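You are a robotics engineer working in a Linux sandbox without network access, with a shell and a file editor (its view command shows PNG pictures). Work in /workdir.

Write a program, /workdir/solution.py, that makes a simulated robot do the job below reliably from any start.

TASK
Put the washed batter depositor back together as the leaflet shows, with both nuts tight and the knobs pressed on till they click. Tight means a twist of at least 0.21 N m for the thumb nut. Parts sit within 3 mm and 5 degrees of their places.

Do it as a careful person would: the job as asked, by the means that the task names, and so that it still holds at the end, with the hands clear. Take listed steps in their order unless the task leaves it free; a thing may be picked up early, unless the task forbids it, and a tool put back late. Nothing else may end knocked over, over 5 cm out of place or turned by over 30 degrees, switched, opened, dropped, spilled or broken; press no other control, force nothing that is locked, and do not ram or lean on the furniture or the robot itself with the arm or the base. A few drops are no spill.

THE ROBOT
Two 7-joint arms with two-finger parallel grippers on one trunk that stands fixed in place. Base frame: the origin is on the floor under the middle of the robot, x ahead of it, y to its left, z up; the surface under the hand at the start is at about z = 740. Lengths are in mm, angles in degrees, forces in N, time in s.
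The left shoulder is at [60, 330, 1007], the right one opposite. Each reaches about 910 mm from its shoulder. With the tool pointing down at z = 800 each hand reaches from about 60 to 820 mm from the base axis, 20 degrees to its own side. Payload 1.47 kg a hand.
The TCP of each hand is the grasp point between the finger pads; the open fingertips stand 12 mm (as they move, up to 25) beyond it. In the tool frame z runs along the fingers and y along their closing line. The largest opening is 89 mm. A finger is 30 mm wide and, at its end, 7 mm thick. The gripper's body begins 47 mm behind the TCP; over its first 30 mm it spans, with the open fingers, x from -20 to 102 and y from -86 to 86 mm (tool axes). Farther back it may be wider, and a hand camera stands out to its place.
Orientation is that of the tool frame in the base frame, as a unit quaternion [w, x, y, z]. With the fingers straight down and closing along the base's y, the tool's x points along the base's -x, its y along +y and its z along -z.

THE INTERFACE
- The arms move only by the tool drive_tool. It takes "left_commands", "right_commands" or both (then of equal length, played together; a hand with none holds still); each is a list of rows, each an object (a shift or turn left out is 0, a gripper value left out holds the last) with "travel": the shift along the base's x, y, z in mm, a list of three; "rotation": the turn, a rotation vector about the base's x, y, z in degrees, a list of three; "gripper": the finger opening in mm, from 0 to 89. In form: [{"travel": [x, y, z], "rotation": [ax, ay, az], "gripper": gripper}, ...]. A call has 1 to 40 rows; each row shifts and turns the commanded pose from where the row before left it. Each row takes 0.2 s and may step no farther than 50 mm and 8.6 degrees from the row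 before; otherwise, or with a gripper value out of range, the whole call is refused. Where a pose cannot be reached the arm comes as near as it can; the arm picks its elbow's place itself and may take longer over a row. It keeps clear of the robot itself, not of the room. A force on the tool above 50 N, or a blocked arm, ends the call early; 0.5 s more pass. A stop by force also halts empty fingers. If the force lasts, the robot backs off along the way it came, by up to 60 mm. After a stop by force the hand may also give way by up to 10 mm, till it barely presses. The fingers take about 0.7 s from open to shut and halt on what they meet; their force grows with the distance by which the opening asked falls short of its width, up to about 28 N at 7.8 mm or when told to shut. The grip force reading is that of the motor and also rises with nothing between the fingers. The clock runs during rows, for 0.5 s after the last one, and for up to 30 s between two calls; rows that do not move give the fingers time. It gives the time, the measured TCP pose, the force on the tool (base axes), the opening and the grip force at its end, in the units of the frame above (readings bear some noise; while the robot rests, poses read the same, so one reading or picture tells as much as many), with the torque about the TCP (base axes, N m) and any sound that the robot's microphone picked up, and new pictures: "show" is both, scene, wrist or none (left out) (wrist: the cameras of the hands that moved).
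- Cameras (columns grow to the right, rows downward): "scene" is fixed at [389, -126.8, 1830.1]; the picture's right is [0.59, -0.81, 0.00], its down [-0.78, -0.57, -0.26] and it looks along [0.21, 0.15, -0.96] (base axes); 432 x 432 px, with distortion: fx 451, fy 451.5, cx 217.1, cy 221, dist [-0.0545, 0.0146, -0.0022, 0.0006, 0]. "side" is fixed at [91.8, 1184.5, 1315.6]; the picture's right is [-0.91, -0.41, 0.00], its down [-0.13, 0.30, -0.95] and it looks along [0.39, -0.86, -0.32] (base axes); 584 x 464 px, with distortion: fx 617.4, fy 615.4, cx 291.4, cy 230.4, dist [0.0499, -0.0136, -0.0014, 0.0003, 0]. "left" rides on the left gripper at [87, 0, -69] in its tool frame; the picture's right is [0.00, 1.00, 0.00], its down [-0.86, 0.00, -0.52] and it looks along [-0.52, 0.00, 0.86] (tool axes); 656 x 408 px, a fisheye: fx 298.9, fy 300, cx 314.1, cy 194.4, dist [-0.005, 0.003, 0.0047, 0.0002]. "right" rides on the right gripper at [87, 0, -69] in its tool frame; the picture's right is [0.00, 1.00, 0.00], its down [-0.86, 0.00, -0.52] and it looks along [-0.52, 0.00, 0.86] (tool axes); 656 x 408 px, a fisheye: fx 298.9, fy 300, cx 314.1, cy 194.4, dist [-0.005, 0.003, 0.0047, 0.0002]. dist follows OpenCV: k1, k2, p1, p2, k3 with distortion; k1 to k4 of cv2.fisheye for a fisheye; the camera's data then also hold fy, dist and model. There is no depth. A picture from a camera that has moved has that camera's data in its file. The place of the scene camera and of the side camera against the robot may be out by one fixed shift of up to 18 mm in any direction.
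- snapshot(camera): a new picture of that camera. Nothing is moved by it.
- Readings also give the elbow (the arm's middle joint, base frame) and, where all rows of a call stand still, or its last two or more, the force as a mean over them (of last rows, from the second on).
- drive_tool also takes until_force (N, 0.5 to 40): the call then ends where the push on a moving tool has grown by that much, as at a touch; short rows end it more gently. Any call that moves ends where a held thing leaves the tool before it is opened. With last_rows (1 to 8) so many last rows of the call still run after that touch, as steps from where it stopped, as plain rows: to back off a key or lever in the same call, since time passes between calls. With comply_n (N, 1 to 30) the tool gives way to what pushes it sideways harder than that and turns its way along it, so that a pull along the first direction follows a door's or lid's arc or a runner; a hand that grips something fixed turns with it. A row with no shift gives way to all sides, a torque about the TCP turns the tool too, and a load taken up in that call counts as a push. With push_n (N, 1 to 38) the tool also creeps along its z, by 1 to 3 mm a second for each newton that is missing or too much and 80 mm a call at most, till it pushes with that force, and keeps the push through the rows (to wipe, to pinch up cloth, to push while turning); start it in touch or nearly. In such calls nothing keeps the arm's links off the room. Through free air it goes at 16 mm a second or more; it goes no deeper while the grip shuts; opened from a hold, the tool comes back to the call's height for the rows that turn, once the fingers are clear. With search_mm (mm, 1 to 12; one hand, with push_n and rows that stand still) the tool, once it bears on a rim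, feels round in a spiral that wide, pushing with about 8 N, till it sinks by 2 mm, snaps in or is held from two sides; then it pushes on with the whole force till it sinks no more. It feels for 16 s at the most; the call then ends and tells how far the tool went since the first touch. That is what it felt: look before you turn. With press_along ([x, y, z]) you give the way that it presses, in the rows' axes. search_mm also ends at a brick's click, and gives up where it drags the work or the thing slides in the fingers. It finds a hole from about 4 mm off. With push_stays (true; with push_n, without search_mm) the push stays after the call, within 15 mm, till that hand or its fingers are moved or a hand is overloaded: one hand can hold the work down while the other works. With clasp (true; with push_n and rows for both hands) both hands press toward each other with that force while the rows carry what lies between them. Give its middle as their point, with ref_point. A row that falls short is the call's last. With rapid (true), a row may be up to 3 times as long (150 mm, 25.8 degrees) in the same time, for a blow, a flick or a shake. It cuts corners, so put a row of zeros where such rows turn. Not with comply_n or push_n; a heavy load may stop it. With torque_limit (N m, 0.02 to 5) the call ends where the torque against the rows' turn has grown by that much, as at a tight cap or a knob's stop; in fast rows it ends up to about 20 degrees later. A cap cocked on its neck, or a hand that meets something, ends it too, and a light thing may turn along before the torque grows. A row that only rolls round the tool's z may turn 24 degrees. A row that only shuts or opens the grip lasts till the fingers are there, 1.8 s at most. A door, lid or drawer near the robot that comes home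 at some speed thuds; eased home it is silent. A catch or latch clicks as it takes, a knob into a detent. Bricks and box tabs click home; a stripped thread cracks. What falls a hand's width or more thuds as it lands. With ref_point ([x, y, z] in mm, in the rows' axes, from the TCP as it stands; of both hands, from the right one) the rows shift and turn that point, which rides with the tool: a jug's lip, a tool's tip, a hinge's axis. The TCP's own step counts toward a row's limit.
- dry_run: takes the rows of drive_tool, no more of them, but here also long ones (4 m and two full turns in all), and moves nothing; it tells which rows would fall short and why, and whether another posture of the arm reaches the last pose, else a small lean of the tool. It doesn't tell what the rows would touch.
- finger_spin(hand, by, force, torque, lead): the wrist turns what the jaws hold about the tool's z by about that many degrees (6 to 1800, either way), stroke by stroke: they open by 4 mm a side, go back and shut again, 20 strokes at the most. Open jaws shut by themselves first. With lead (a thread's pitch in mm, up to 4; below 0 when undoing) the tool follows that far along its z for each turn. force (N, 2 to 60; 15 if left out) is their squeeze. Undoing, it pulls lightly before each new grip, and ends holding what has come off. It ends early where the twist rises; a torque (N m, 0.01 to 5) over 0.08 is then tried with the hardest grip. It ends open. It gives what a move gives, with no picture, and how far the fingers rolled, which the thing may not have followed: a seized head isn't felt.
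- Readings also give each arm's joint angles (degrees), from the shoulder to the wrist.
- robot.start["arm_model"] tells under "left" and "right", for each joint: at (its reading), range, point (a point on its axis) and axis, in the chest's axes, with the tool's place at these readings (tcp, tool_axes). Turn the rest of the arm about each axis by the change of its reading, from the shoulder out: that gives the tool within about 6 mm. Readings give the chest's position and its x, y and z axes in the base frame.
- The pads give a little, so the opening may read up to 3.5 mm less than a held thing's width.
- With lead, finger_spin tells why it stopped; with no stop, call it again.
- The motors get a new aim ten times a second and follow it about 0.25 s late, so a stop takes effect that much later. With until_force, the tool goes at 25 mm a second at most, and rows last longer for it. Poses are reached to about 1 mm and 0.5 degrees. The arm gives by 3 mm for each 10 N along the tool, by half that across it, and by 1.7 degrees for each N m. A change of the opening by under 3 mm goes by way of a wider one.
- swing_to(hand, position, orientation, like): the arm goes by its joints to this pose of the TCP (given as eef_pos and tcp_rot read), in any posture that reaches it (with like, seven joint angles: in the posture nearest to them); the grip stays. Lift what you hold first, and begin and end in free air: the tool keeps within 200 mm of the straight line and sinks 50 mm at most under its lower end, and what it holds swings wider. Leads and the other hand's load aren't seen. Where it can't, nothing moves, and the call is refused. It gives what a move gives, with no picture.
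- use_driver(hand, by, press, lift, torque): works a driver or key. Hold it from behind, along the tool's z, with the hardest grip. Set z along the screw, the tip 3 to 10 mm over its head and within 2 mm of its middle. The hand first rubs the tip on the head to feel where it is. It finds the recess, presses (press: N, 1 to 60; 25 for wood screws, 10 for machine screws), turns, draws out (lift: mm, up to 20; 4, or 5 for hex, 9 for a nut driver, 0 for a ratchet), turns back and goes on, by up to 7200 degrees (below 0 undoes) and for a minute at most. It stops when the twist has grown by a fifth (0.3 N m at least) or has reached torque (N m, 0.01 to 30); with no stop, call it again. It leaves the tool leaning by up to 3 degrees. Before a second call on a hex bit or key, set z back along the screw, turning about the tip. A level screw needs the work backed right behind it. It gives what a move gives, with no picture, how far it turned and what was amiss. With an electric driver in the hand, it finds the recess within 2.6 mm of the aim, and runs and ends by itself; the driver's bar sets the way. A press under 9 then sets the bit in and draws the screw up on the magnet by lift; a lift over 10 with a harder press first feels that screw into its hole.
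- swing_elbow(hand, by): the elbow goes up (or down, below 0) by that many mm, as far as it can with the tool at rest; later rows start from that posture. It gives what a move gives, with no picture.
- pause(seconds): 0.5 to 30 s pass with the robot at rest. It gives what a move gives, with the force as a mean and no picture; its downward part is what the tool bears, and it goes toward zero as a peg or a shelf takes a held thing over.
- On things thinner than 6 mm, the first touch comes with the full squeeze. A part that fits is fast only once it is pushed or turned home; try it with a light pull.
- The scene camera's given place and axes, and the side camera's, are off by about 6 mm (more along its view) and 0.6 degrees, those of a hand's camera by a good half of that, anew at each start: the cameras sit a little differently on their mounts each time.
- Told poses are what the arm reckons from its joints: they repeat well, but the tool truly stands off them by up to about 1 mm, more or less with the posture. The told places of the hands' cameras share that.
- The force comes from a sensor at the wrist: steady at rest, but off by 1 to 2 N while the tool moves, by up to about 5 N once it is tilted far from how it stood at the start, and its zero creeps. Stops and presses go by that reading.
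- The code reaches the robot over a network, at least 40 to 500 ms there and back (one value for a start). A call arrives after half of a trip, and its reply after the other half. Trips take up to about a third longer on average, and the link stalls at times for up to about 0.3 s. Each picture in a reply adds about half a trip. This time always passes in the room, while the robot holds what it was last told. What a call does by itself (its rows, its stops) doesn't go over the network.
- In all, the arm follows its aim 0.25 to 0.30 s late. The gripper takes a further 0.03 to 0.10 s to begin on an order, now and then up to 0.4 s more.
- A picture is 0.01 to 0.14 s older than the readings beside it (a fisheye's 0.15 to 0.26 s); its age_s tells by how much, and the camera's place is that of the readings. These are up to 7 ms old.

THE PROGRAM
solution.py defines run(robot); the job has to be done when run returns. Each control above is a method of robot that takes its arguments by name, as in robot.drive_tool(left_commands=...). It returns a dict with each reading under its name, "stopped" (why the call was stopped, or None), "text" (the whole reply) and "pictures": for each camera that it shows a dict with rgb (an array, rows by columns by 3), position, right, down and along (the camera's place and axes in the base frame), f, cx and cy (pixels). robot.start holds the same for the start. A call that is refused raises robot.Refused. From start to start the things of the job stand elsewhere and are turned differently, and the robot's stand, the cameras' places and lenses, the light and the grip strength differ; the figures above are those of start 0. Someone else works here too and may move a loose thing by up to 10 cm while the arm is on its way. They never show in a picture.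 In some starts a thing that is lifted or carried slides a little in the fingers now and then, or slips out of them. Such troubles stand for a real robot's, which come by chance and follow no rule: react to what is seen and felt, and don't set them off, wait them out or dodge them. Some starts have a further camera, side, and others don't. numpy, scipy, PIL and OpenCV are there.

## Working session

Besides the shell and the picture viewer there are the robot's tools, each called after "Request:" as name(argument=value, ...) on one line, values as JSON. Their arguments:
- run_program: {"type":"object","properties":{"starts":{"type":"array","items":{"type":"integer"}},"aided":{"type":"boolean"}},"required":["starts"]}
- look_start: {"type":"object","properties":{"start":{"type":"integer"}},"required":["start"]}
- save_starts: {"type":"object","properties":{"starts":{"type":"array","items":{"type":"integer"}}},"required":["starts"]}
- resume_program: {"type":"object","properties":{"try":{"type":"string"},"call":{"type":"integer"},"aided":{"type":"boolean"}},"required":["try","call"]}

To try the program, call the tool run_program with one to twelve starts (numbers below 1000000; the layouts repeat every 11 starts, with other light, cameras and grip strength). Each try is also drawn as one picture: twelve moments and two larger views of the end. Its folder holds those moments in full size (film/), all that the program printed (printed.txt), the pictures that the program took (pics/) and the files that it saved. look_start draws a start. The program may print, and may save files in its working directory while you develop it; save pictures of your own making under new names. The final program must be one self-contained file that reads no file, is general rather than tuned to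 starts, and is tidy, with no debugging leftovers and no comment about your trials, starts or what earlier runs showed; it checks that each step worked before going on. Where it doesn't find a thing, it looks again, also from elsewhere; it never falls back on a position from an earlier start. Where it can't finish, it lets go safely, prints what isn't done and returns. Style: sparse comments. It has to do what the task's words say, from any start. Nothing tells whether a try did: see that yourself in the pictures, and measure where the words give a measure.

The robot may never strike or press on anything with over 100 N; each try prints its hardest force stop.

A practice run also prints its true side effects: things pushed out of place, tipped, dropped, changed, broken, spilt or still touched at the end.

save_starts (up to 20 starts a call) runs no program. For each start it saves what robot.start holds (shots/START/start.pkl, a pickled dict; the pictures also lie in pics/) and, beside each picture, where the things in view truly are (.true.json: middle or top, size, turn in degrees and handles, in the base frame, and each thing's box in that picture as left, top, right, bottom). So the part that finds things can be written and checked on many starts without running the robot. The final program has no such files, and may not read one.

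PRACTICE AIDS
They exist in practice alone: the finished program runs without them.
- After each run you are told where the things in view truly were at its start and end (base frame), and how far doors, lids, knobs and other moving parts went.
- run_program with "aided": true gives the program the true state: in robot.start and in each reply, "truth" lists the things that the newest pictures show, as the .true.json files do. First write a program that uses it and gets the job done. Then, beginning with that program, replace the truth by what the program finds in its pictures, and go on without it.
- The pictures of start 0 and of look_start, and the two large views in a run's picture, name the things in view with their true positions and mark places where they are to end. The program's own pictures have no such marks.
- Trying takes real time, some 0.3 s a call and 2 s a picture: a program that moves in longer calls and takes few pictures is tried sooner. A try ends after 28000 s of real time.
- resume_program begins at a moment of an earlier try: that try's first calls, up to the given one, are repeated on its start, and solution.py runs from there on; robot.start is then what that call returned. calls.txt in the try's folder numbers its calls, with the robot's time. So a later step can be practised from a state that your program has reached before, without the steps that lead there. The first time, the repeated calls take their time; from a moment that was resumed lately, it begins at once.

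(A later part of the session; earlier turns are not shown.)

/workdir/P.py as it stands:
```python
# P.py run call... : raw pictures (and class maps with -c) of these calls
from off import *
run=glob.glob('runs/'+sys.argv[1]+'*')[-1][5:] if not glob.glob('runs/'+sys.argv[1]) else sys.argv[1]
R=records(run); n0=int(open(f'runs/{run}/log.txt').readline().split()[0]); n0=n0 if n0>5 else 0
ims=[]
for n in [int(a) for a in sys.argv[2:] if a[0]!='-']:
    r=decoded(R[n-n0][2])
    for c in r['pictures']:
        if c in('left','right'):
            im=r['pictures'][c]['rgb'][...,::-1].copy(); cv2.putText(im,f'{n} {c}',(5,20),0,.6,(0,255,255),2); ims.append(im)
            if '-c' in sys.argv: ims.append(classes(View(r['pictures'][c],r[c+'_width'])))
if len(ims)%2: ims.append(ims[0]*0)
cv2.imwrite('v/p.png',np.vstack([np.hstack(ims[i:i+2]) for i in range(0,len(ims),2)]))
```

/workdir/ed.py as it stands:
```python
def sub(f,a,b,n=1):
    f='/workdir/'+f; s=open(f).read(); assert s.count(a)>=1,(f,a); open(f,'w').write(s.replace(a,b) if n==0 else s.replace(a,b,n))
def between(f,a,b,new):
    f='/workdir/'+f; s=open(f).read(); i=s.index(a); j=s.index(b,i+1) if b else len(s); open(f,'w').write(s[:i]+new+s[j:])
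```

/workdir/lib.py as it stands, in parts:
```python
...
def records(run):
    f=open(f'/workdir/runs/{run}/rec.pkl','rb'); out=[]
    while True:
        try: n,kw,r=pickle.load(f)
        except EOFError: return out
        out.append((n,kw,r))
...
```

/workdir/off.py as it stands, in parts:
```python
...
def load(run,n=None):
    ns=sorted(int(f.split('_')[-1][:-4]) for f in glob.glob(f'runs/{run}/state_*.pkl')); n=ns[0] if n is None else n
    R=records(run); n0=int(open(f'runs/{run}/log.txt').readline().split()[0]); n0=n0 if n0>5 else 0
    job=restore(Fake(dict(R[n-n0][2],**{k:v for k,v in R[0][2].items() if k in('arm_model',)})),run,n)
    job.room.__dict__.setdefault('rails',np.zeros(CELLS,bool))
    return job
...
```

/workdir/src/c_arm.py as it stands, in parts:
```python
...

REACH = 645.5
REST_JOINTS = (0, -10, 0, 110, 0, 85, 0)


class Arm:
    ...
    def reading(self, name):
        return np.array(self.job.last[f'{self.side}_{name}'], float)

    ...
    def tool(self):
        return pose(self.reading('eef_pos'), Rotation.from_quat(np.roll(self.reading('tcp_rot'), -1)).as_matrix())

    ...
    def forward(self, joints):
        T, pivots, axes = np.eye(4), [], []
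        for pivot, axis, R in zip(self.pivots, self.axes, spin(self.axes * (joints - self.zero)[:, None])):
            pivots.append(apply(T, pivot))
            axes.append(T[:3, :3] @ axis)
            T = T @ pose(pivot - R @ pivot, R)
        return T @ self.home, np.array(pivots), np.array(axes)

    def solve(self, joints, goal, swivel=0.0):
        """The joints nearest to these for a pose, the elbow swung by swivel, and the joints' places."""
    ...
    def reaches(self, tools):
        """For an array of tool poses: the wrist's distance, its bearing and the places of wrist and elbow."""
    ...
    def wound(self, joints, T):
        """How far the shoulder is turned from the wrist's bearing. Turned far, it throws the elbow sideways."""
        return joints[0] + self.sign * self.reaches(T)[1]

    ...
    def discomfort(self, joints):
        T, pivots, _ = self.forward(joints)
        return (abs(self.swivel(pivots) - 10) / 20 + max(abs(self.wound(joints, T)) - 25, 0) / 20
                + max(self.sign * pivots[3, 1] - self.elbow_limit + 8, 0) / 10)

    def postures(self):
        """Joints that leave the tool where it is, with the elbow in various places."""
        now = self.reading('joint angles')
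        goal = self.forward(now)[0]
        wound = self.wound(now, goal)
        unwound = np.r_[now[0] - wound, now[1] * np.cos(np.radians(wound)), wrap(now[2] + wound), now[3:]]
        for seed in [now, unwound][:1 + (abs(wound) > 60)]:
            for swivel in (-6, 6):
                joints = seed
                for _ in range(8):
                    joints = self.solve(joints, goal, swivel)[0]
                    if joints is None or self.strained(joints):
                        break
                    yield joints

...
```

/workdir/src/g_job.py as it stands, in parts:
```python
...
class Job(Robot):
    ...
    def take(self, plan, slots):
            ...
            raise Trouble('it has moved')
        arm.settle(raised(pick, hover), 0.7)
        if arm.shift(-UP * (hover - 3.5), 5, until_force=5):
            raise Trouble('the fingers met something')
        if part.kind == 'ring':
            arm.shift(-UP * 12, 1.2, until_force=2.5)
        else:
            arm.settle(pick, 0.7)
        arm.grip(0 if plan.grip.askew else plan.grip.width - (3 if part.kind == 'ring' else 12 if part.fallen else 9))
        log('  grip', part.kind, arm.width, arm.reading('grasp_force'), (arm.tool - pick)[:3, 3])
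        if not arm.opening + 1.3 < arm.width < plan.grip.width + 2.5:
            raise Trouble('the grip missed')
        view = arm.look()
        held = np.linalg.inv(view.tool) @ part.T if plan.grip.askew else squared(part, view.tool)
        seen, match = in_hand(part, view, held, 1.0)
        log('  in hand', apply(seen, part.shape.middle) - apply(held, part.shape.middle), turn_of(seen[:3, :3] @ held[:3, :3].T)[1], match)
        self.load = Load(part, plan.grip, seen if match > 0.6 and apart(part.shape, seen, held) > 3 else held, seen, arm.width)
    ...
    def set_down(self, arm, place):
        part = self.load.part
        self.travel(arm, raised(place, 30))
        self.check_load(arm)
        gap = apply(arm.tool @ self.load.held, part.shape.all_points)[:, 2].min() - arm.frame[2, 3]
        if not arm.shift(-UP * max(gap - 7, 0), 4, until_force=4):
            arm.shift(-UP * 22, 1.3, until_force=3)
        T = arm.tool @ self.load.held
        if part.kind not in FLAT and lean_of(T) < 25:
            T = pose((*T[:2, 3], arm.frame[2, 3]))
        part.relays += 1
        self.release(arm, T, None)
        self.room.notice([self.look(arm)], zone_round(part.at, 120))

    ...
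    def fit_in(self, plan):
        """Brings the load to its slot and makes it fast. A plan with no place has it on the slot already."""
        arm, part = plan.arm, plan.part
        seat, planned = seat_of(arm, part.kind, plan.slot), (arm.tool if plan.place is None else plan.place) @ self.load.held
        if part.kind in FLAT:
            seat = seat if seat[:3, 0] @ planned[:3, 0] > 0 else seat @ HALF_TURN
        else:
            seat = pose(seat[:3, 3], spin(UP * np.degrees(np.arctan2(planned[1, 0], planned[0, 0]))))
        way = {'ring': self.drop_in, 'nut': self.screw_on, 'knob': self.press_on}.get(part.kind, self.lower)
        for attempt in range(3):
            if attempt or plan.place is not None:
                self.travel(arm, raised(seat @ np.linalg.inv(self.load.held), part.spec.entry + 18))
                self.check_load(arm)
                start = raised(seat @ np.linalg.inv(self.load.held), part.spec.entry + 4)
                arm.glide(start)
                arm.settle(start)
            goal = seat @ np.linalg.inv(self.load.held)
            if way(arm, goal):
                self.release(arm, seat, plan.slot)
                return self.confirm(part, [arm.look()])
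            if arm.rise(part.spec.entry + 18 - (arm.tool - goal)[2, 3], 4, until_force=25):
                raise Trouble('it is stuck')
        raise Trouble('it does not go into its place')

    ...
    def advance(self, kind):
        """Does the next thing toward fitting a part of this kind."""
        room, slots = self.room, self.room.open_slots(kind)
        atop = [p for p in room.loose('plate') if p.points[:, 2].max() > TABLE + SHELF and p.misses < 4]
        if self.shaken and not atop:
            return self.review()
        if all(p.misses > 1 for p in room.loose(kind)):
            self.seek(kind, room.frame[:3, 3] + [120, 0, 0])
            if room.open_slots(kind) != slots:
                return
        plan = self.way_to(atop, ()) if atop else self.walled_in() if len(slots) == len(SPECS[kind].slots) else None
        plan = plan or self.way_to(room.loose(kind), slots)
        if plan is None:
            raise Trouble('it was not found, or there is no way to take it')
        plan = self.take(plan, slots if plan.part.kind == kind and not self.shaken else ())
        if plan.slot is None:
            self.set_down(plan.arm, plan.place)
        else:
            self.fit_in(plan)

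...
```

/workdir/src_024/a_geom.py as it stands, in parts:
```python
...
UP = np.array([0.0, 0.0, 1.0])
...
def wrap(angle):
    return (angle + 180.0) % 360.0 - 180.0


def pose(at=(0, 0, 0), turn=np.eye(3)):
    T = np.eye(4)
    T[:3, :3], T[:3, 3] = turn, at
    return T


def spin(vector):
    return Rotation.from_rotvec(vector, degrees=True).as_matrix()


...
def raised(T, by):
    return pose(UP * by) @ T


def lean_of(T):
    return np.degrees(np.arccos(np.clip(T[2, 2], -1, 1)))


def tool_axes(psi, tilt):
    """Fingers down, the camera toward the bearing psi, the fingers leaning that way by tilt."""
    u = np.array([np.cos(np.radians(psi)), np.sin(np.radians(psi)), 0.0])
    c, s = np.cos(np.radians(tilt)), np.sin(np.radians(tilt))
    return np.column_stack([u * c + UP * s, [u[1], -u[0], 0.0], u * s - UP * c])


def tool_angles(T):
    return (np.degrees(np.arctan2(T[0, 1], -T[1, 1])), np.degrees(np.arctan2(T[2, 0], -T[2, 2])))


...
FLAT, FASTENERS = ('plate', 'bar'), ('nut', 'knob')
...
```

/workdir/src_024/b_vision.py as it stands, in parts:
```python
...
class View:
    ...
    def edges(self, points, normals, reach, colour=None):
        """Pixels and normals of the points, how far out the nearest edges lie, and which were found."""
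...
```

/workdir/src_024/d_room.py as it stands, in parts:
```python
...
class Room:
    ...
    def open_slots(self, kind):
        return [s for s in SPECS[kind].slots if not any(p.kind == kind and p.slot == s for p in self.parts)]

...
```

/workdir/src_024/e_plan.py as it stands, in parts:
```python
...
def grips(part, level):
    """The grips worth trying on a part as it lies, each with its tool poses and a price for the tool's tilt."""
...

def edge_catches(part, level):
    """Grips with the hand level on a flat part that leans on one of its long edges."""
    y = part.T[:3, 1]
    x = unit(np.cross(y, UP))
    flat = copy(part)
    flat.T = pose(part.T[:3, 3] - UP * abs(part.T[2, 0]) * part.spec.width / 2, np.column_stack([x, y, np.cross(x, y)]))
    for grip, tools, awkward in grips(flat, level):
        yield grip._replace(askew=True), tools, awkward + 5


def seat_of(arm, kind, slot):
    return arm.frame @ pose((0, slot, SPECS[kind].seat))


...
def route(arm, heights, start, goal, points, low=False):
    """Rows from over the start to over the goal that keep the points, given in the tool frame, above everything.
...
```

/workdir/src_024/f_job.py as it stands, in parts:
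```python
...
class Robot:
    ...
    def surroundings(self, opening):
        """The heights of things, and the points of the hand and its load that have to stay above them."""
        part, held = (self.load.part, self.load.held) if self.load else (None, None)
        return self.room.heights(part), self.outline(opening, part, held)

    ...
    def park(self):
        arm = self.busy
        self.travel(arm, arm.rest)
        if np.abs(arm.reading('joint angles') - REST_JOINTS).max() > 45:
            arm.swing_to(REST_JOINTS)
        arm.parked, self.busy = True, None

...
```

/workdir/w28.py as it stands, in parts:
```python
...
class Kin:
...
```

View /workdir/v/p.png

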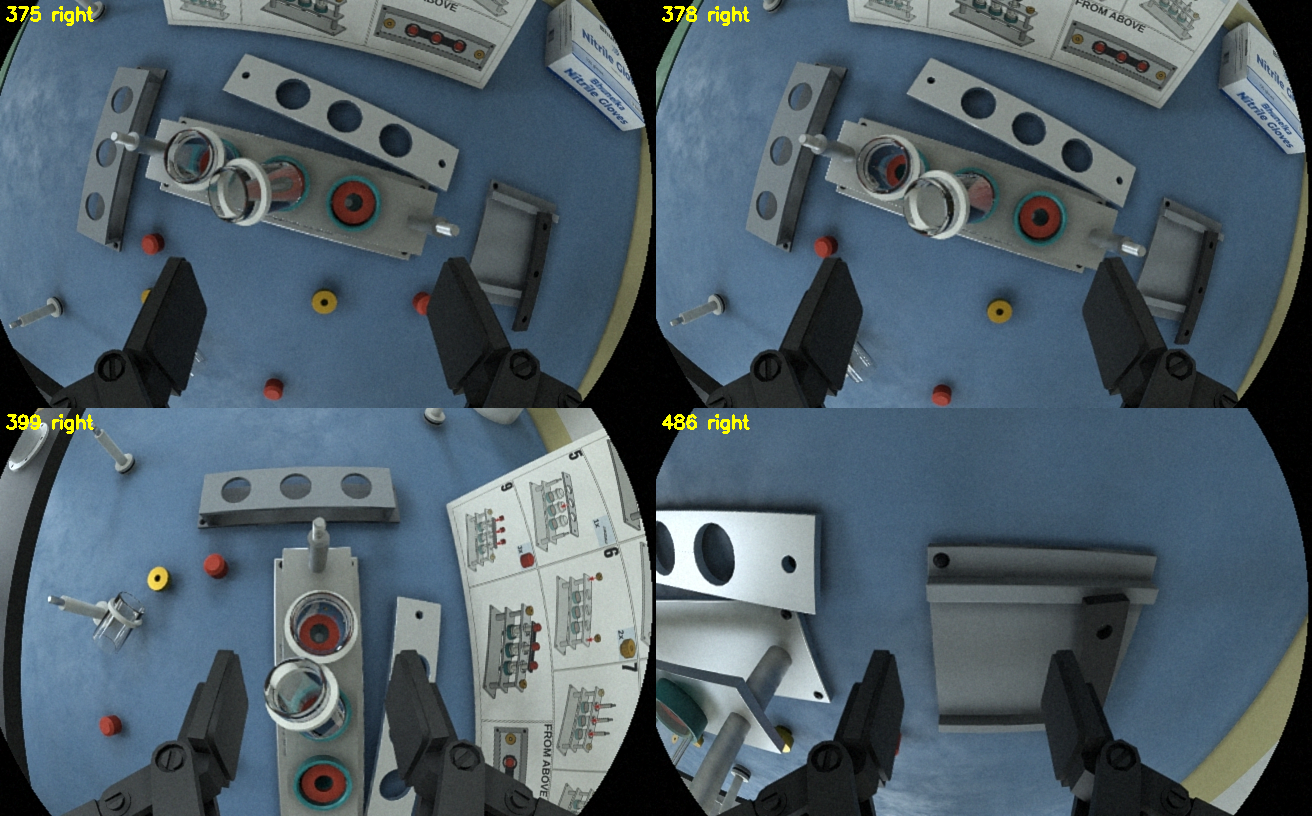

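```bash
cd /workdir; ./B 024_start71 374 700 170 | grep -v "seek\|in slot\|CHECK\|sight" | head -50; grep -n "above 50\|force on the tool" runs/024_start71/log.txt | grep -v "changed by" | cut -c1-260
```

```text
374 DROP plate 5
374 TROUBLE it slipped from the fingers
383 flat [((0.84), ([ 674.78, -100.7 , 756.15]), ([-19.5, 14.2, 106.5])), ((0.84), ([ 674.83, -100.78, 756.04]), ([-18.6, 13.6, 106.6])), ((0.84), ([ 674.82, -100.79, 756
391 plan plate [ 674.78 -100.7 756.15] 21 right 41.03 [17.85 -0.02] 65 None [90. 0.] 0 [460. -69.92]
399 plan plate [ 675.19 -100.8 757.11] 21 right 44.4 [17.74 -0.02] 65 None [90. 0.] 0 [460. -69.92]
405 TROUBLE the hand met something
416 plan plate [ 675.23 -100.88 757.11] 21 right 46.08 [17.74 17.98] 65 None [90. 18.] 0 [460. -64.82]
422 plan plate [ 674.78 -101. 757.11] 21 right 50.0 [17.82 17.98] 60 None [90. 18.] 0 [460. -34.91]
431 TROUBLE the hand met something
440 flat [((0.7), ([674.58, -99.72, 755.43]), ([-24.3, 17.8, 105.8])), ((0.69), ([674.61, -99.71, 755.41]), ([-24.4, 17.9, 105.8])), ((0.53), ([674.56, -99.74, 755.48]), 
442 flat [((0.65), ([674.62, -99.44, 756.18]), ([-24.9, 18.3, 105.7])), ((0.61), ([674.62, -99.45, 756.1 ]), ([-24.9, 18.3, 105.7])), ((0.55), ([ 674.94, -100.34, 756.17]
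444 flat [((0.66), ([674.78, -99.22, 757.69]), ([-26.1, 19.3, 105.5])), ((0.65), ([674.77, -99.22, 757.66]), ([-26. , 19.3, 105.5])), ((0.43), ([674.77, -99.23, 757.73]),
450 flat [((0.78), ([674.61, -99.46, 760.4 ]), ([-27.3, 20.3, 105.2])), ((0.77), ([674.6 , -99.47, 760.4 ]), ([-27.3, 20.3, 105.2])), ((0.77), ([674.61, -99.46, 760.41]),
452 flat [((0.85), ([ 675.46, -101.01, 757.8 ]), ([-19.7, 14.5, 106.5])), ((0.82), ([ 675.46, -101.01, 757.81]), ([-19.7, 14.5, 106.5])), ((0.82), ([ 675.46, -101.01, 757
457 flat [((0.89), ([ 675.44, -101.39, 757.01]), ([-19.2, 14.3, 106.5])), ((0.88), ([ 675.44, -101.39, 757.02]), ([-19.2, 14.3, 106.5])), ((0.42), ([ 671.73, -110.83, 776
462 flat []
469 flat [((0.84), ([ 675.48, -101.01, 756.9 ]), ([-19.2, 14.1, 106.6])), ((0.83), ([ 675.47, -101.02, 756.91]), ([-19.2, 14.1, 106.6])), ((0.61), ([ 672.61, -100.4 , 760
472 flat []
474 flat [((0.62), ([ 675.23, -101.82, 756.15]), ([-16.9, 13.2, 106.8])), ((0.53), ([ 675.23, -101.82, 756.16]), ([-16.9, 13.2, 106.8])), ((0.48), ([ 675.24, -101.83, 756
476 flat [((0.67), ([ 675.81, -104.31, 755.61]), ([-13.7, 10.5, 107.1])), ((0.66), ([ 675.81, -104.3 , 755.64]), ([-13.6, 10.4, 107.1])), ((0.53), ([ 675.83, -104.17, 755
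481 flat [((0.69), ([ 676.03, -103.67, 756.57]), ([-13.5, 10.2, 107.2])), ((0.66), ([ 676.04, -103.66, 756.58]), ([-13.5, 10.2, 107.2])), ((0.57), ([ 676.04, -103.62, 756
486 flat [((0.35), ([657.98, 339.35, 787.46]), ([ 15. , -14.7, 89.1])), ((0.35), ([660.66, 337.15, 764.68]), ([ 6.5, -6.1, 89.9])), ((0.34), ([658.16, 339.36, 787.45]), (
489 flat [((0.42), ([657.88, 337.64, 774.02]), ([ 9.2, -10.9, 89.8])), ((0.35), ([658.51, 337.78, 775.54]), ([ 11.2, -10.4, 89.3])), ((0.34), ([657.43, 338.63, 782.14]), 
497 flat [((0.33), ([597.37, 160.86, 822.27]), ([ 8.6, -0.4, -179.6])), ((0.28), ([618.69, 122.62, 801.29]), ([-20.9, 3.2, 177.5])), ((0.25), ([558.73, 111.02, 860.7 ]), 
503 flat [((0.45), ([654.69, 341.19, 784.05]), ([ 5.6, -5.2, 89.6])), ((0.44), ([658.08, 337.64, 779.08]), ([ 2.5, -7.3, 92.4])), ((0.32), ([656.75, 320.64, 756.23]), ([-
505 flat [((0.25), ([1040.92, 428.1 , 835.99]), ([-1.6, 14.1, -1.7]))]
508 flat [((0.49), ([657.76, 337.6 , 779.1 ]), ([ 4.4, -4.5, 90. ])), ((0.48), ([664.36, 336.04, 777.22]), ([ 6.7, -1.9, 87.1])), ((0.43), ([657.69, 337.75, 779.29]), ([ 
511 plan plate [ 676.03 -103.67 756.57] 15 left 2.11 [17.87 5.71] 65 0.0 [-89.95 6. ] 0 
516 plan plate [ 675.09 -102.56 754.99] 15 left 5.8 [17.85 5.71] 65 0.0 [-89.95 6. ] 0 
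518 TROUBLE the arm fell short
527 plan plate [ 675. -102.26 755.1 ] 20 right 45.43 [17.82 -0.18] 60 None [90. 0.] 0 [460. -40.]
535 plan plate [ 675.31 -100.96 757.34] 20 right 49.53 [17.8 17.82] 65 None [90. 18.] 0 [460. -64.82]
546 grip plate 23.2 22.9 [ 3.52 1.38 24.91]
547 in hand [-1.15 -0.34 -0.51] 0.31 0.11
552 TROUBLE it slipped from the fingers
561 flat [((0.95), ([674.54, -77.92, 751.75]), ([-17.9, 13.2, 103.2])), ((0.94), ([674.54, -77.92, 751.76]), ([-17.9, 13.2, 103.2])), ((0.8), ([674.55, -77.93, 751.73]), 
571 TROUBLE it was not found, or there is no way to take it
577 flat [((0.82), ([672. , -76.89, 755.04]), ([-17.8, 13.6, 103.2])), ((0.82), ([671.83, -76.56, 755.65]), ([-20.6, 15.8, 102.7])), ((0.59), ([672.25, -77.7 , 753.87]), 
583 flat [((0.84), ([672.19, -77.49, 756.78]), ([-14.9, 11.9, 103.5])), ((0.84), ([672.17, -77.5 , 756.75]), ([-14.9, 11.9, 103.5])), ((0.68), ([672.11, -77.32, 756.12]),
588 flat [((0.73), ([672.2 , -77.11, 757.13]), ([-19.1, 15.3, 103. ])), ((0.73), ([672.2 , -77.1 , 757.14]), ([-19.1, 15.3, 103. ])), ((0.68), ([672.2 , -77.1 , 757.15]),
593 flat [((0.87), ([672.37, -77.37, 757.14]), ([-18.5, 15. , 103. ])), ((0.87), ([672.37, -77.37, 757.14]), ([-18.6, 15. , 103. ])), ((0.83), ([672.37, -77.37, 757.14]),
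599 flat [((0.51), ([672.11, -75.72, 761.46]), ([-26.9, 21.1, 101.6])), ((0.36), ([ 888.53, -417.44, 856.54]), ([ 7.2, -13.6, 95.6])), ((-0.03), ([729.09, -65.61, 899.96]
606 flat []
608 flat [((0.57), ([672.54, -76.71, 757.69]), ([-18. , 14.4, 103.2])), ((0.57), ([672.54, -76.71, 757.69]), ([-18. , 14.3, 103.2])), ((0.41), ([658.05, 342.43, 777.94]),
610 flat [((0.76), ([672.13, -77.58, 755.96]), ([-17.4, 14.4, 103.2])), ((0.75), ([672.14, -77.58, 755.96]), ([-17.4, 14.4, 103.2])), ((0.74), ([672.13, -77.57, 755.97]),
612 flat [((0.63), ([672.34, -77.99, 756.2 ]), ([-16.8, 13.6, 103.2])), ((0.62), ([672.34, -77.99, 756.2 ]), ([-16.8, 13.6, 103.2])), ((0.49), ([672.69, -77.9 , 757.5 ]),
617 flat [((0.79), ([672.41, -77.28, 756.77]), ([-18.4, 14.6, 103.1])), ((0.43), ([672.41, -77.29, 756.77]), ([-18.3, 14.5, 103.1])), ((0.37), ([672.41, -77.28, 756.76]),
620 flat [((0.69), ([672.72, -77.6 , 757.33]), ([-18.1, 14.4, 103.1])), ((0.69), ([672.7 , -77.61, 757.33]), ([-18.1, 14.3, 103.1])), ((0.47), ([658.17, 109.85, 758.16]),
624 flat [((-0.0), ([ 717.51, -191.15, 879.72]), ([ 1. , -6.6, 4.2]))]
631 flat [((0.34), ([658.22, 337.66, 773.45]), ([ 8.9, -11.5, 90. ])), ((0.31), ([658.09, 337.65, 773.78]), ([ 9.2, -11.9, 90. ])), ((0.31), ([658.45, 337.7 , 773.79]), (
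760:546     drive r 1  [656.1, -109.8, 792.6] F [-0.3, 1.6, 11.5] w 23.2 22.9 E -243 stopped in row 1 (right hand): the force on the tool passed its limit at 50 N (the readings are from after the stop); the commanded pose is now the measured one ['stops so far
```

```bash
cd /workdir; ./C 024_start71 400 405 | cut -c1-170; ./C 024_start71 540 548 | cut -c1-170;./B 024_start71 640 720 170 | grep -v "seek\|in slot\|CHECK\|flat" | head -14; ./B 024_start72 374 520 170 | grep -v "seek\|in slot\|CHECK\|flat" | head -30;  python3 P.py 024_start71 383 399 401 547 561 669
```

```text
400     drive r 4  [647.2, -113.2, 798.7] F [0.3, 0.1, -0.3] w 64.4 0.1 E -220  
401     drive r 2 {'show': 'wrist'} [647.2, -113.2, 798.9] F [0.1, 0.0, -0.5] w 64.4 0.1 E -220  
401   sight 2 [ 676.09 -103.58  749.63] 0.73 free [ 674.67 -103.46  746.62] 20.78 0.6
402     drive r 7 {'until_force': 5} [647.5, -113.2, 766.8] F [0.5, 0.1, -0.6] w 64.4 0.0 E -216  
403     drive r 2  [647.9, -113.0, 765.6] F [-0.9, -0.2, 2.2] w 64.8 0.5 E -216  
404     drive r 2  [648.0, -112.9, 765.4] F [-2.4, -1.5, 5.9] w 65.2 2.1 E -215  
405     drive r 2  [648.4, -113.7, 765.3] F [-3.0, -2.2, 8.0] w 65.6 3.2 E -216  
405 TROUBLE the hand met something
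540     drive r 4  [652.9, -110.9, 802.2] F [-0.1, 0.1, -0.4] w 64.8 0.2 E -239  
541     drive r 2 {'show': 'wrist'} [653.0, -110.8, 802.2] F [-0.2, 0.1, 0.0] w 64.8 0.1 E -239  
541   sight 2 [ 676.13 -103.61  749.83] 0.75 free [ 674.96 -103.19  747.29] 23.43 0.68
542     drive r 7 {'until_force': 5} [653.0, -110.5, 771.0] F [0.2, 0.3, -0.3] w 64.8 0.1 E -234  
543     drive r 2  [652.8, -110.8, 769.5] F [0.7, 1.2, 2.3] w 64.8 0.1 E -233  
544     drive r 2  [652.9, -112.1, 768.8] F [-1.0, -0.1, 5.2] w 65.2 1.5 E -234  
545     drive r 2  [652.8, -111.9, 768.7] F [-0.5, -0.9, 5.8] w 65.6 2.4 E -234  
546     drive r 1  [656.1, -109.8, 792.6] F [-0.3, 1.6, 11.5] w 23.2 22.9 E -243 stopped in row 1 (right hand): the force on the tool passed its limit at 50 N (the readin
546   grip plate 23.2 22.9 [ 3.52  1.38 24.91]
547     drive r 2 {'show': 'wrist'} [654.9, -113.1, 789.7] F [-0.2, -1.5, 6.0] w 0.0 21.9 E -240  ['stops so far: 1, the hardest at 50 N']
547   in hand [-1.15 -0.34 -0.51] 0.31 0.11
548     drive r 4 {'until_force': 15} [653.3, -112.0, 815.6] F [-0.4, 0.5, 0.0] w 0.0 22.7 E -245  ['stops so far: 1, the hardest at 50 N']
651 plan plate [672.72 -77.6 757.33] 20 right 42.43 [14.28 11.8 ] 65 None [90. 12.] 0 [460. -66.45]
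657 sight 1 [673.26 -79.44 749.75] 0.73 free [672.09 -78.95 746.04] 22.85 0.65
657 plan plate [672.61 -76.78 757.27] 20 right 45.8 [14.26 11.8 ] 65 None [90. 12.] 0 [460. -66.45]
659 sight 2 [673.14 -79.63 749.75] 0.75 free [672.53 -79.19 747.64] 22.42 0.57
662 grip plate 32.8 26.5 [ 5.8 0.03 14.86]
663 in hand [ 1.11 -0.16 -0.96] 0.76 0.16
668 in hand [-3.14 -0.14 15.93] -0.0 0.02
668 SLID
669 TROUBLE it has slid too far
673 in hand [0.37 0.19 0.18] -0.04 0.0
374 DROP plate 3
374 TROUBLE it slipped from the fingers
384 plan plate [ 678.94 -228.01 757.96] 33 right 41.61 [25.57 -0.35] 65 None [90. 0.] 0 [ 520. -129.92]
389 sight 1 [ 680.27 -231.72 751.24] 0.67 free [ 679.44 -232.09 749.61] 31.41 0.7
389 plan plate [ 678.44 -227.8 757.96] 33 right 45.38 [25.55 -0.35] 65 None [90. 0.] 0 [ 520. -129.92]
391 sight 2 [ 680.3 -231.74 751.24] 0.57 free [ 679.89 -231.95 750.68] 30.97 0.69
394 TROUBLE the hand met something
403 plan plate [ 678.47 -227.82 757.96] 33 right 46.48 [25.54 17.65] 65 None [90. 18.] 0 [ 520. -124.82]
408 sight 1 [ 680.7 -231.83 751.24] 0.7 free [ 680.54 -231.88 750.4 ] 32.66 0.69
408 plan plate [ 678.86 -227.91 757.96] 33 right 50.39 [25.58 17.65] 65 None [90. 18.] 0 [ 520. -124.82]
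410 sight 2 [ 680.59 -231.69 751.24] 0.71 free [ 680.62 -231.67 751.47] 32.79 0.71
414 TROUBLE the hand met something
498 plan plate [ 679.7 -229.36 758.49] 26 right 44.4 [25.62 -0.26] 65 None [90. 0.] 0 [ 520. -159.84]
503 sight 1 [ 681.58 -232.54 752.83] 0.85 free [ 679.74 -231.97 748.88] 31.25 0.69
503 plan plate [ 680.1 -229.38 760.02] 26 right 48.17 [25.61 -0.26] 65 None [90. 0.] 0 [ 520. -159.84]
505 sight 2 [ 681.71 -232.49 752.83] 0.7 free [ 680.02 -232. 749.87] 30.75 0.65
508 grip plate 37.2 26.0 [ 5.54 -0.76 12.75]
509 in hand [ 0.44 -1.07 4.04] -1.76 0.39
510 TROUBLE it is stuck
514 TROUBLE again it slipped from the fingers
```

View /workdir/v/p.png

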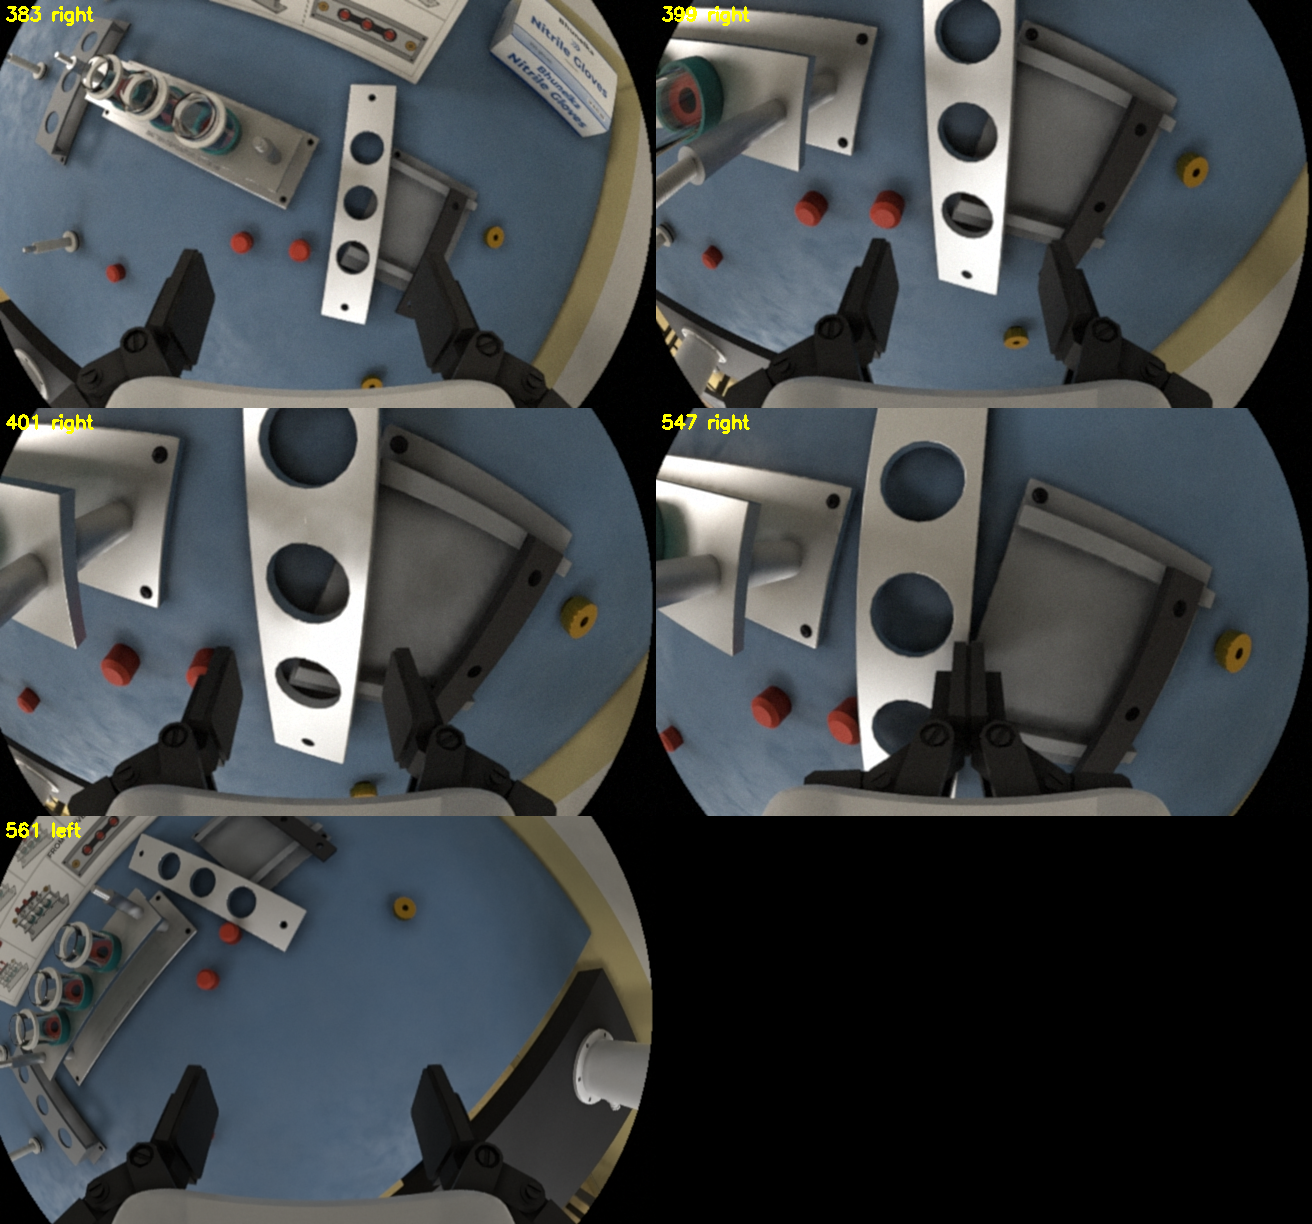

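```bash
cd /workdir; python3 - <<'E'
from ed import *
between('src/e_plan.py','def edge_catches','def seat_of(','''def edge_catches(part, level):
    """Grips on a flat part that leans on one of its long edges. The hand leans less, to keep off the mat."""
    roll, side = np.degrees(np.arcsin(abs(part.T[2, 0]))), np.sign(part.T[2, 0])
    edge, less = pose((-side * part.spec.width / 2, 0, 0)), min(roll, 14)
    T = part.T @ edge @ pose(turn=spin([0, side * less, 0])) @ np.linalg.inv(edge)
    above = (part.T @ edge)[2, 3] - level
    flatter = copy(part)
    flatter.T = raised(T, 11 * np.sin(np.radians(roll - less)) - above * (above < 5))
    for grip, tools, awkward in grips(flatter, level):
        yield grip._replace(askew=True), tools, awkward + 3


''')
sub('src/g_job.py',"arm.grip(0 if plan.grip.askew else plan.grip.width","arm.grip(0 if plan.grip.askew and part.fallen else plan.grip.width")
sub('src/g_job.py','''        if part.kind not in FLAT and lean_of(T) < 25:
            T = pose((*T[:2, 3], arm.frame[2, 3]))
''','''        if lean_of(T) < 25:
            T = pose((*T[:2, 3], arm.frame[2, 3]), spin(UP * yaw_of(T)))
''')
sub('src/g_job.py',"spin(UP * np.degrees(np.arctan2(planned[1, 0], planned[0, 0])))","spin(UP * yaw_of(planned))")
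sub('src/a_geom.py','''def tool_axes(''','''def yaw_of(T):
    return np.degrees(np.arctan2(T[1, 0], T[0, 0]))


def tool_axes(''')
sub('src/g_job.py',"        if self.shaken and not atop:","        if self.shaken and room.open_slots('plate') and not atop:")
sub('src/g_job.py',"slots if plan.part.kind == kind and not self.shaken else ())","slots if plan.part.kind == kind and not atop else ())")
E
python3 - <<'E'
from off import *
job=load('024_start78',902); a=job.arms[0]; j=a.reading('joint angles'); print(j,a.tool[:3,3],tool_angles(a.tool),a.reaches(a.tool)[:2],a.elbow_limit)
h,p=job.surroundings(a.width); poses=route(a,h,a.tool,a.rest,p)
for T in poses[:4]:
    j,piv=a.solve(j,T); print(T[:3,3],np.round(tool_angles(T)),j,a.reaches(T)[0])
    if j is None: break
R=records('024_start78')
for n in range(902,909): print(R[n][2]['right_joint angles'])
E
```

```text
[ 32.3  71.9 -74.   10.8  71.2 105.5  68.3] [668.8  -6.6 948.9] (np.float64(-46.665540663669105), np.float64(-0.49527331805255365)) (np.float64(644.8448440223206), np.float64(27.859375103103293)) 334.0
[668.8  -6.6 948.9] [-47.  -0.] [ 32.34  71.86 -74.01  10.91  71.17 105.58  68.22] 644.8448440223206
[658.31 -21.79 948.9 ] [-44.  -0.] [ 21.83  74.02 -72.    -5.62  73.9  108.32  71.6 ] 629.1524519362146
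[637.33 -52.17 948.9 ] [-39.  -0.] [ 10.29  76.21 -69.41 -22.59  76.43 111.16  71.86] 598.1631273050268
[616.36 -82.54 948.9 ] [-34.  -0.] [  1.53  77.82 -67.36 -34.59  78.31 113.31  69.95] 567.7826724710818
[32.3, 71.9, -74.0, 10.8, 71.2, 105.5, 68.3]
[31.6, 74.0, -111.3, 9.8, 108.6, 109.8, 68.8]
[29.9, 75.4, -149.0, 9.4, 147.4, 113.2, 71.5]
[29.4, 75.5, -156.0, 9.5, 154.8, 113.6, 72.2]
[29.9, 75.5, -148.4, 9.6, 146.8, 113.2, 71.3]
[29.6, 75.8, -155.4, 9.9, 154.0, 113.8, 72.0]
[30.0, 75.6, -147.7, 9.8, 146.0, 113.3, 71.2]
```

```bash
cd /workdir; python3 - <<'E'
from ed import *
between('src/c_arm.py',"        wound = self.wound(now, goal)\n","            for swivel in (-6, 6):",'''        seeds, wound = [now], self.wound(now, goal)
        if abs(wound) > 60:
            seeds.append(np.r_[now[0] - wound, now[1] * np.cos(np.radians(wound)), wrap(now[2] + wound), now[3:]])
        if now[3] < STRAIGHT + 8:
            seeds.append(np.r_[now[:2], 0, STRAIGHT + 18, wrap(now[4] + now[2]), now[5:]])
        for seed in seeds:
''')
sub('src/c_arm.py',"REACH = 645.5\n","REACH = 645.5\nSTRAIGHT = 24.0  # the elbow's reading with the arm stretched out\n")
sub('src/c_arm.py',"max(self.sign * pivots[3, 1] - self.elbow_limit + 8, 0) / 10)","max(self.sign * pivots[3, 1] - self.elbow_limit + 8, 0) / 10 + 3 * (joints[3] < STRAIGHT))")
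E
python3 - <<'E'
from w28 import *
job=load('024_start78',902); a=job.arms[0]; j=a.reading('joint angles')
for q in range(10,40,2):
    k=j.copy(); k[3]=q; p=a.forward(k)[1]; print(q,round(np.linalg.norm(p[5]-p[0]),1),end='; ')
k=Kin(job.robot.start); k.job=job; job.robot=k
for b in job.arms: b.robot=k
job.park(); print(k.swings,k.stray,a.reading('joint angles'))
E
./B 024_start78 337 620 170 | grep -v "seek\|in slot\|CHECK\|flat" | head -44;  python3 P.py 024_start78 345 382 495 513
```

```text
10 644.8; 12 646.0; 14 646.9; 16 647.7; 18 648.3; 20 648.7; 22 648.8; 24 648.8; 26 648.6; 28 648.2; 30 647.6; 32 646.8; 34 645.8; 36 644.7; 38 643.3; 2 46.73345400147834 [-14.58 -11.72  19.17 113.35   3.91  77.76   3.4 ]
337 DROP barrel 28
337 TROUBLE it slipped from the fingers
347 plan barrel [447.27 294.35 787.96] 0 left 1.01 [-15. 0.] 49 0.0 [-127.49 0. ] 0 
351 sight 1 [447.31 293.9 740.01] 0.65 free [452.3 292.71 741.01] 6.11 0.91
351 plan barrel [447.31 293.9 787.51] 0 left 4.78 [-15. 0.] 49 0.0 [-127.49 0. ] 0 
353 sight 2 [447.78 293.8 740.01] 0.74 free [447.15 293.79 739.66] 0.54 0.72
359 grip barrel 38.0 19.1 [-0.28 -0.3 -0.28]
360 in hand [ 0.04 0.04 -0.15] 0.35 0.81
364 in hand [ 0.05 0.1 -0.08] 0.09 0.89
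370 lowered [0.31 0.43 0.54] [ 0.4 -0.5 0.7]
373 plan barrel [490.45 198.77 763.59] 81 left 20.79 [ 2.66 18. ] 57 None [-157.5 -46.01] -17 [409.12 5.49]
378 sight 1 [536.99 203.35 757.02] 0.46 free [536.66 203.33 756.74] 77.36 0.41
378 plan barrel [490.62 200.52 766.91] 78 left 22.42 [ 3.49 12. ] 57 None [-157.5 -48.98] -17 [408.59 5.28]
382 sight 2 [537.32 203.56 758.5 ] 0.38 free [536.54 203.2 755.42] 76.39 0.32
382 TROUBLE it has moved
390 plan barrel [490.71 197.9 763.59] 82 left 19.2 [-172.89 -18. ] 57 None [-120. 63.76] 0 [427.25 22.56]
395 sight 1 [538.06 199.65 759.68] 0.73 free [539.37 199.9 757.79] 84.9 0.82
395 plan barrel [490.76 197.68 763.6 ] 85 left 30.58 [-87.61 0. ] 77.07 None [-90. -0.] 85.26 [435.88 10. ]
399 sight 2 [538.32 199.84 759.11] 0.55 free [538.51 199.46 758.84] 85.07 0.57
399 TROUBLE it has moved
490 plan barrel [492.3 198.51 763.59] 84 left 26.29 [ 2.89 18. ] 57 None [-157.5 -48.8] -17 [408.62 -4.71]
495 sight 1 [537.31 203.36 757.48] 0.44 free [536.97 203.32 757.34] 78.0 0.48
495 TROUBLE it is not where it was
503 plan barrel [491.25 199.27 763.59] 82 left 30.16 [ 5.2 18. ] 57 None [-157.5 -47.33] -17 [408.88 -4.61]
508 sight 1 [536.99 203.33 756.97] 0.47 free [536.89 203.39 757.1 ] 77.24 0.39
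508 plan barrel [490.66 200.76 767.15] 78 left 30.13 [3.17 0. ] 57.0 None [0. 0.] 77.62 [435.14 0. ]
513 sight 2 [537.45 203.71 758.72] 0.38 free [536.09 203.43 753.54] 79.39 0.4
513 TROUBLE it has moved
586 plan barrel [492.28 198.52 763.59] 84 left 30.63 [3.19 8. ] 49.0 None [0. 8.] 84.03 [457.87 10. ]
591 sight 1 [539.55 201.52 758.96] 0.46 free [536.71 200.83 754.48] 82.73 0.56
591 plan barrel [492.42 198.19 763.8 ] 84 left 34.41 [4.03 8. ] 49.0 None [0. 8.] 84.14 [457.88 10. ]
594 sight 2 [538.3 201.47 761.82] 0.38 free [536.34 201.13 757.08] 86.98 0.44
594 TROUBLE it has moved
602 plan barrel [566.96 67.41 763.59] 88 right 23.46 [149.18 0. ] 75.38 None [90. 0.] 87.57 [436.07 10. ]
609 sight 1 [593.08 105.66 759.87] 0.21 free [593.08 105.62 760.03] 84.0 0.22
609 TROUBLE it is not where it was
```

```bash
cd /workdir && ls && wc -l src/*.py && cat build.sh
```

```text
B
C
L
P.py
S
Z.py
ba.pkl
ba.py
ba2.py
ba3.py
build.sh
cam.py
dev.py
e1.py
e2.py
ed.py
ik.py
lib.py
lib0.py
m.py
mont.py
off.py
ortho.py
pics
runs
shots
solution.py
src
src_020
src_021
src_022
src_023
src_024
src_old
start0
sw.py
t1.py
t2.py
t3.py
t4.py
t5.py
t6.py
t7.py
t8.py
t9.py
u1.py
u10.py
u2.py
u3.py
u4.py
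u5.py
u6.py
u7.py
u8.py
u9.py
up.py
v
vert.py
w1.py
w10.py
w11.py
w12.py
w13.py
w14.py
w15.py
w16.py
w17.py
w18.py
w19.py
w2.py
w20.py
w21.py
w22.py
w23.py
w24.py
w25.py
w26.py
w27.py
w28.py
w29.py
w3.py
w30.py
w4.py
w5.py
w6.py
w7.py
w8.py
w9.py
x_hand.py
   272 src/a_geom.py
   271 src/b_vision.py
   244 src/c_arm.py
   350 src/d_room.py
   250 src/e_plan.py
   216 src/f_job.py
   417 src/g_job.py
    11 src/z_run.py
  2031 total
#!/bin/bash
# build.sh [UNTIL] [run call]
cd /workdir; cat src/[a-y]_*.py dev.py > solution.py
echo "UNTIL = '$1'" >> solution.py
if [ -n "$2" ]; then echo "RESUME = ('$2', $3)" >> solution.py; else echo "RESUME = None" >> solution.py; fi
echo "CAP, DROPS = ${CAP:-2600}, ${DROPS:-None}" >> solution.py
python3 -m pyflakes solution.py 2>/dev/null; python3 -c "import ast;ast.parse(open('solution.py').read())"
```

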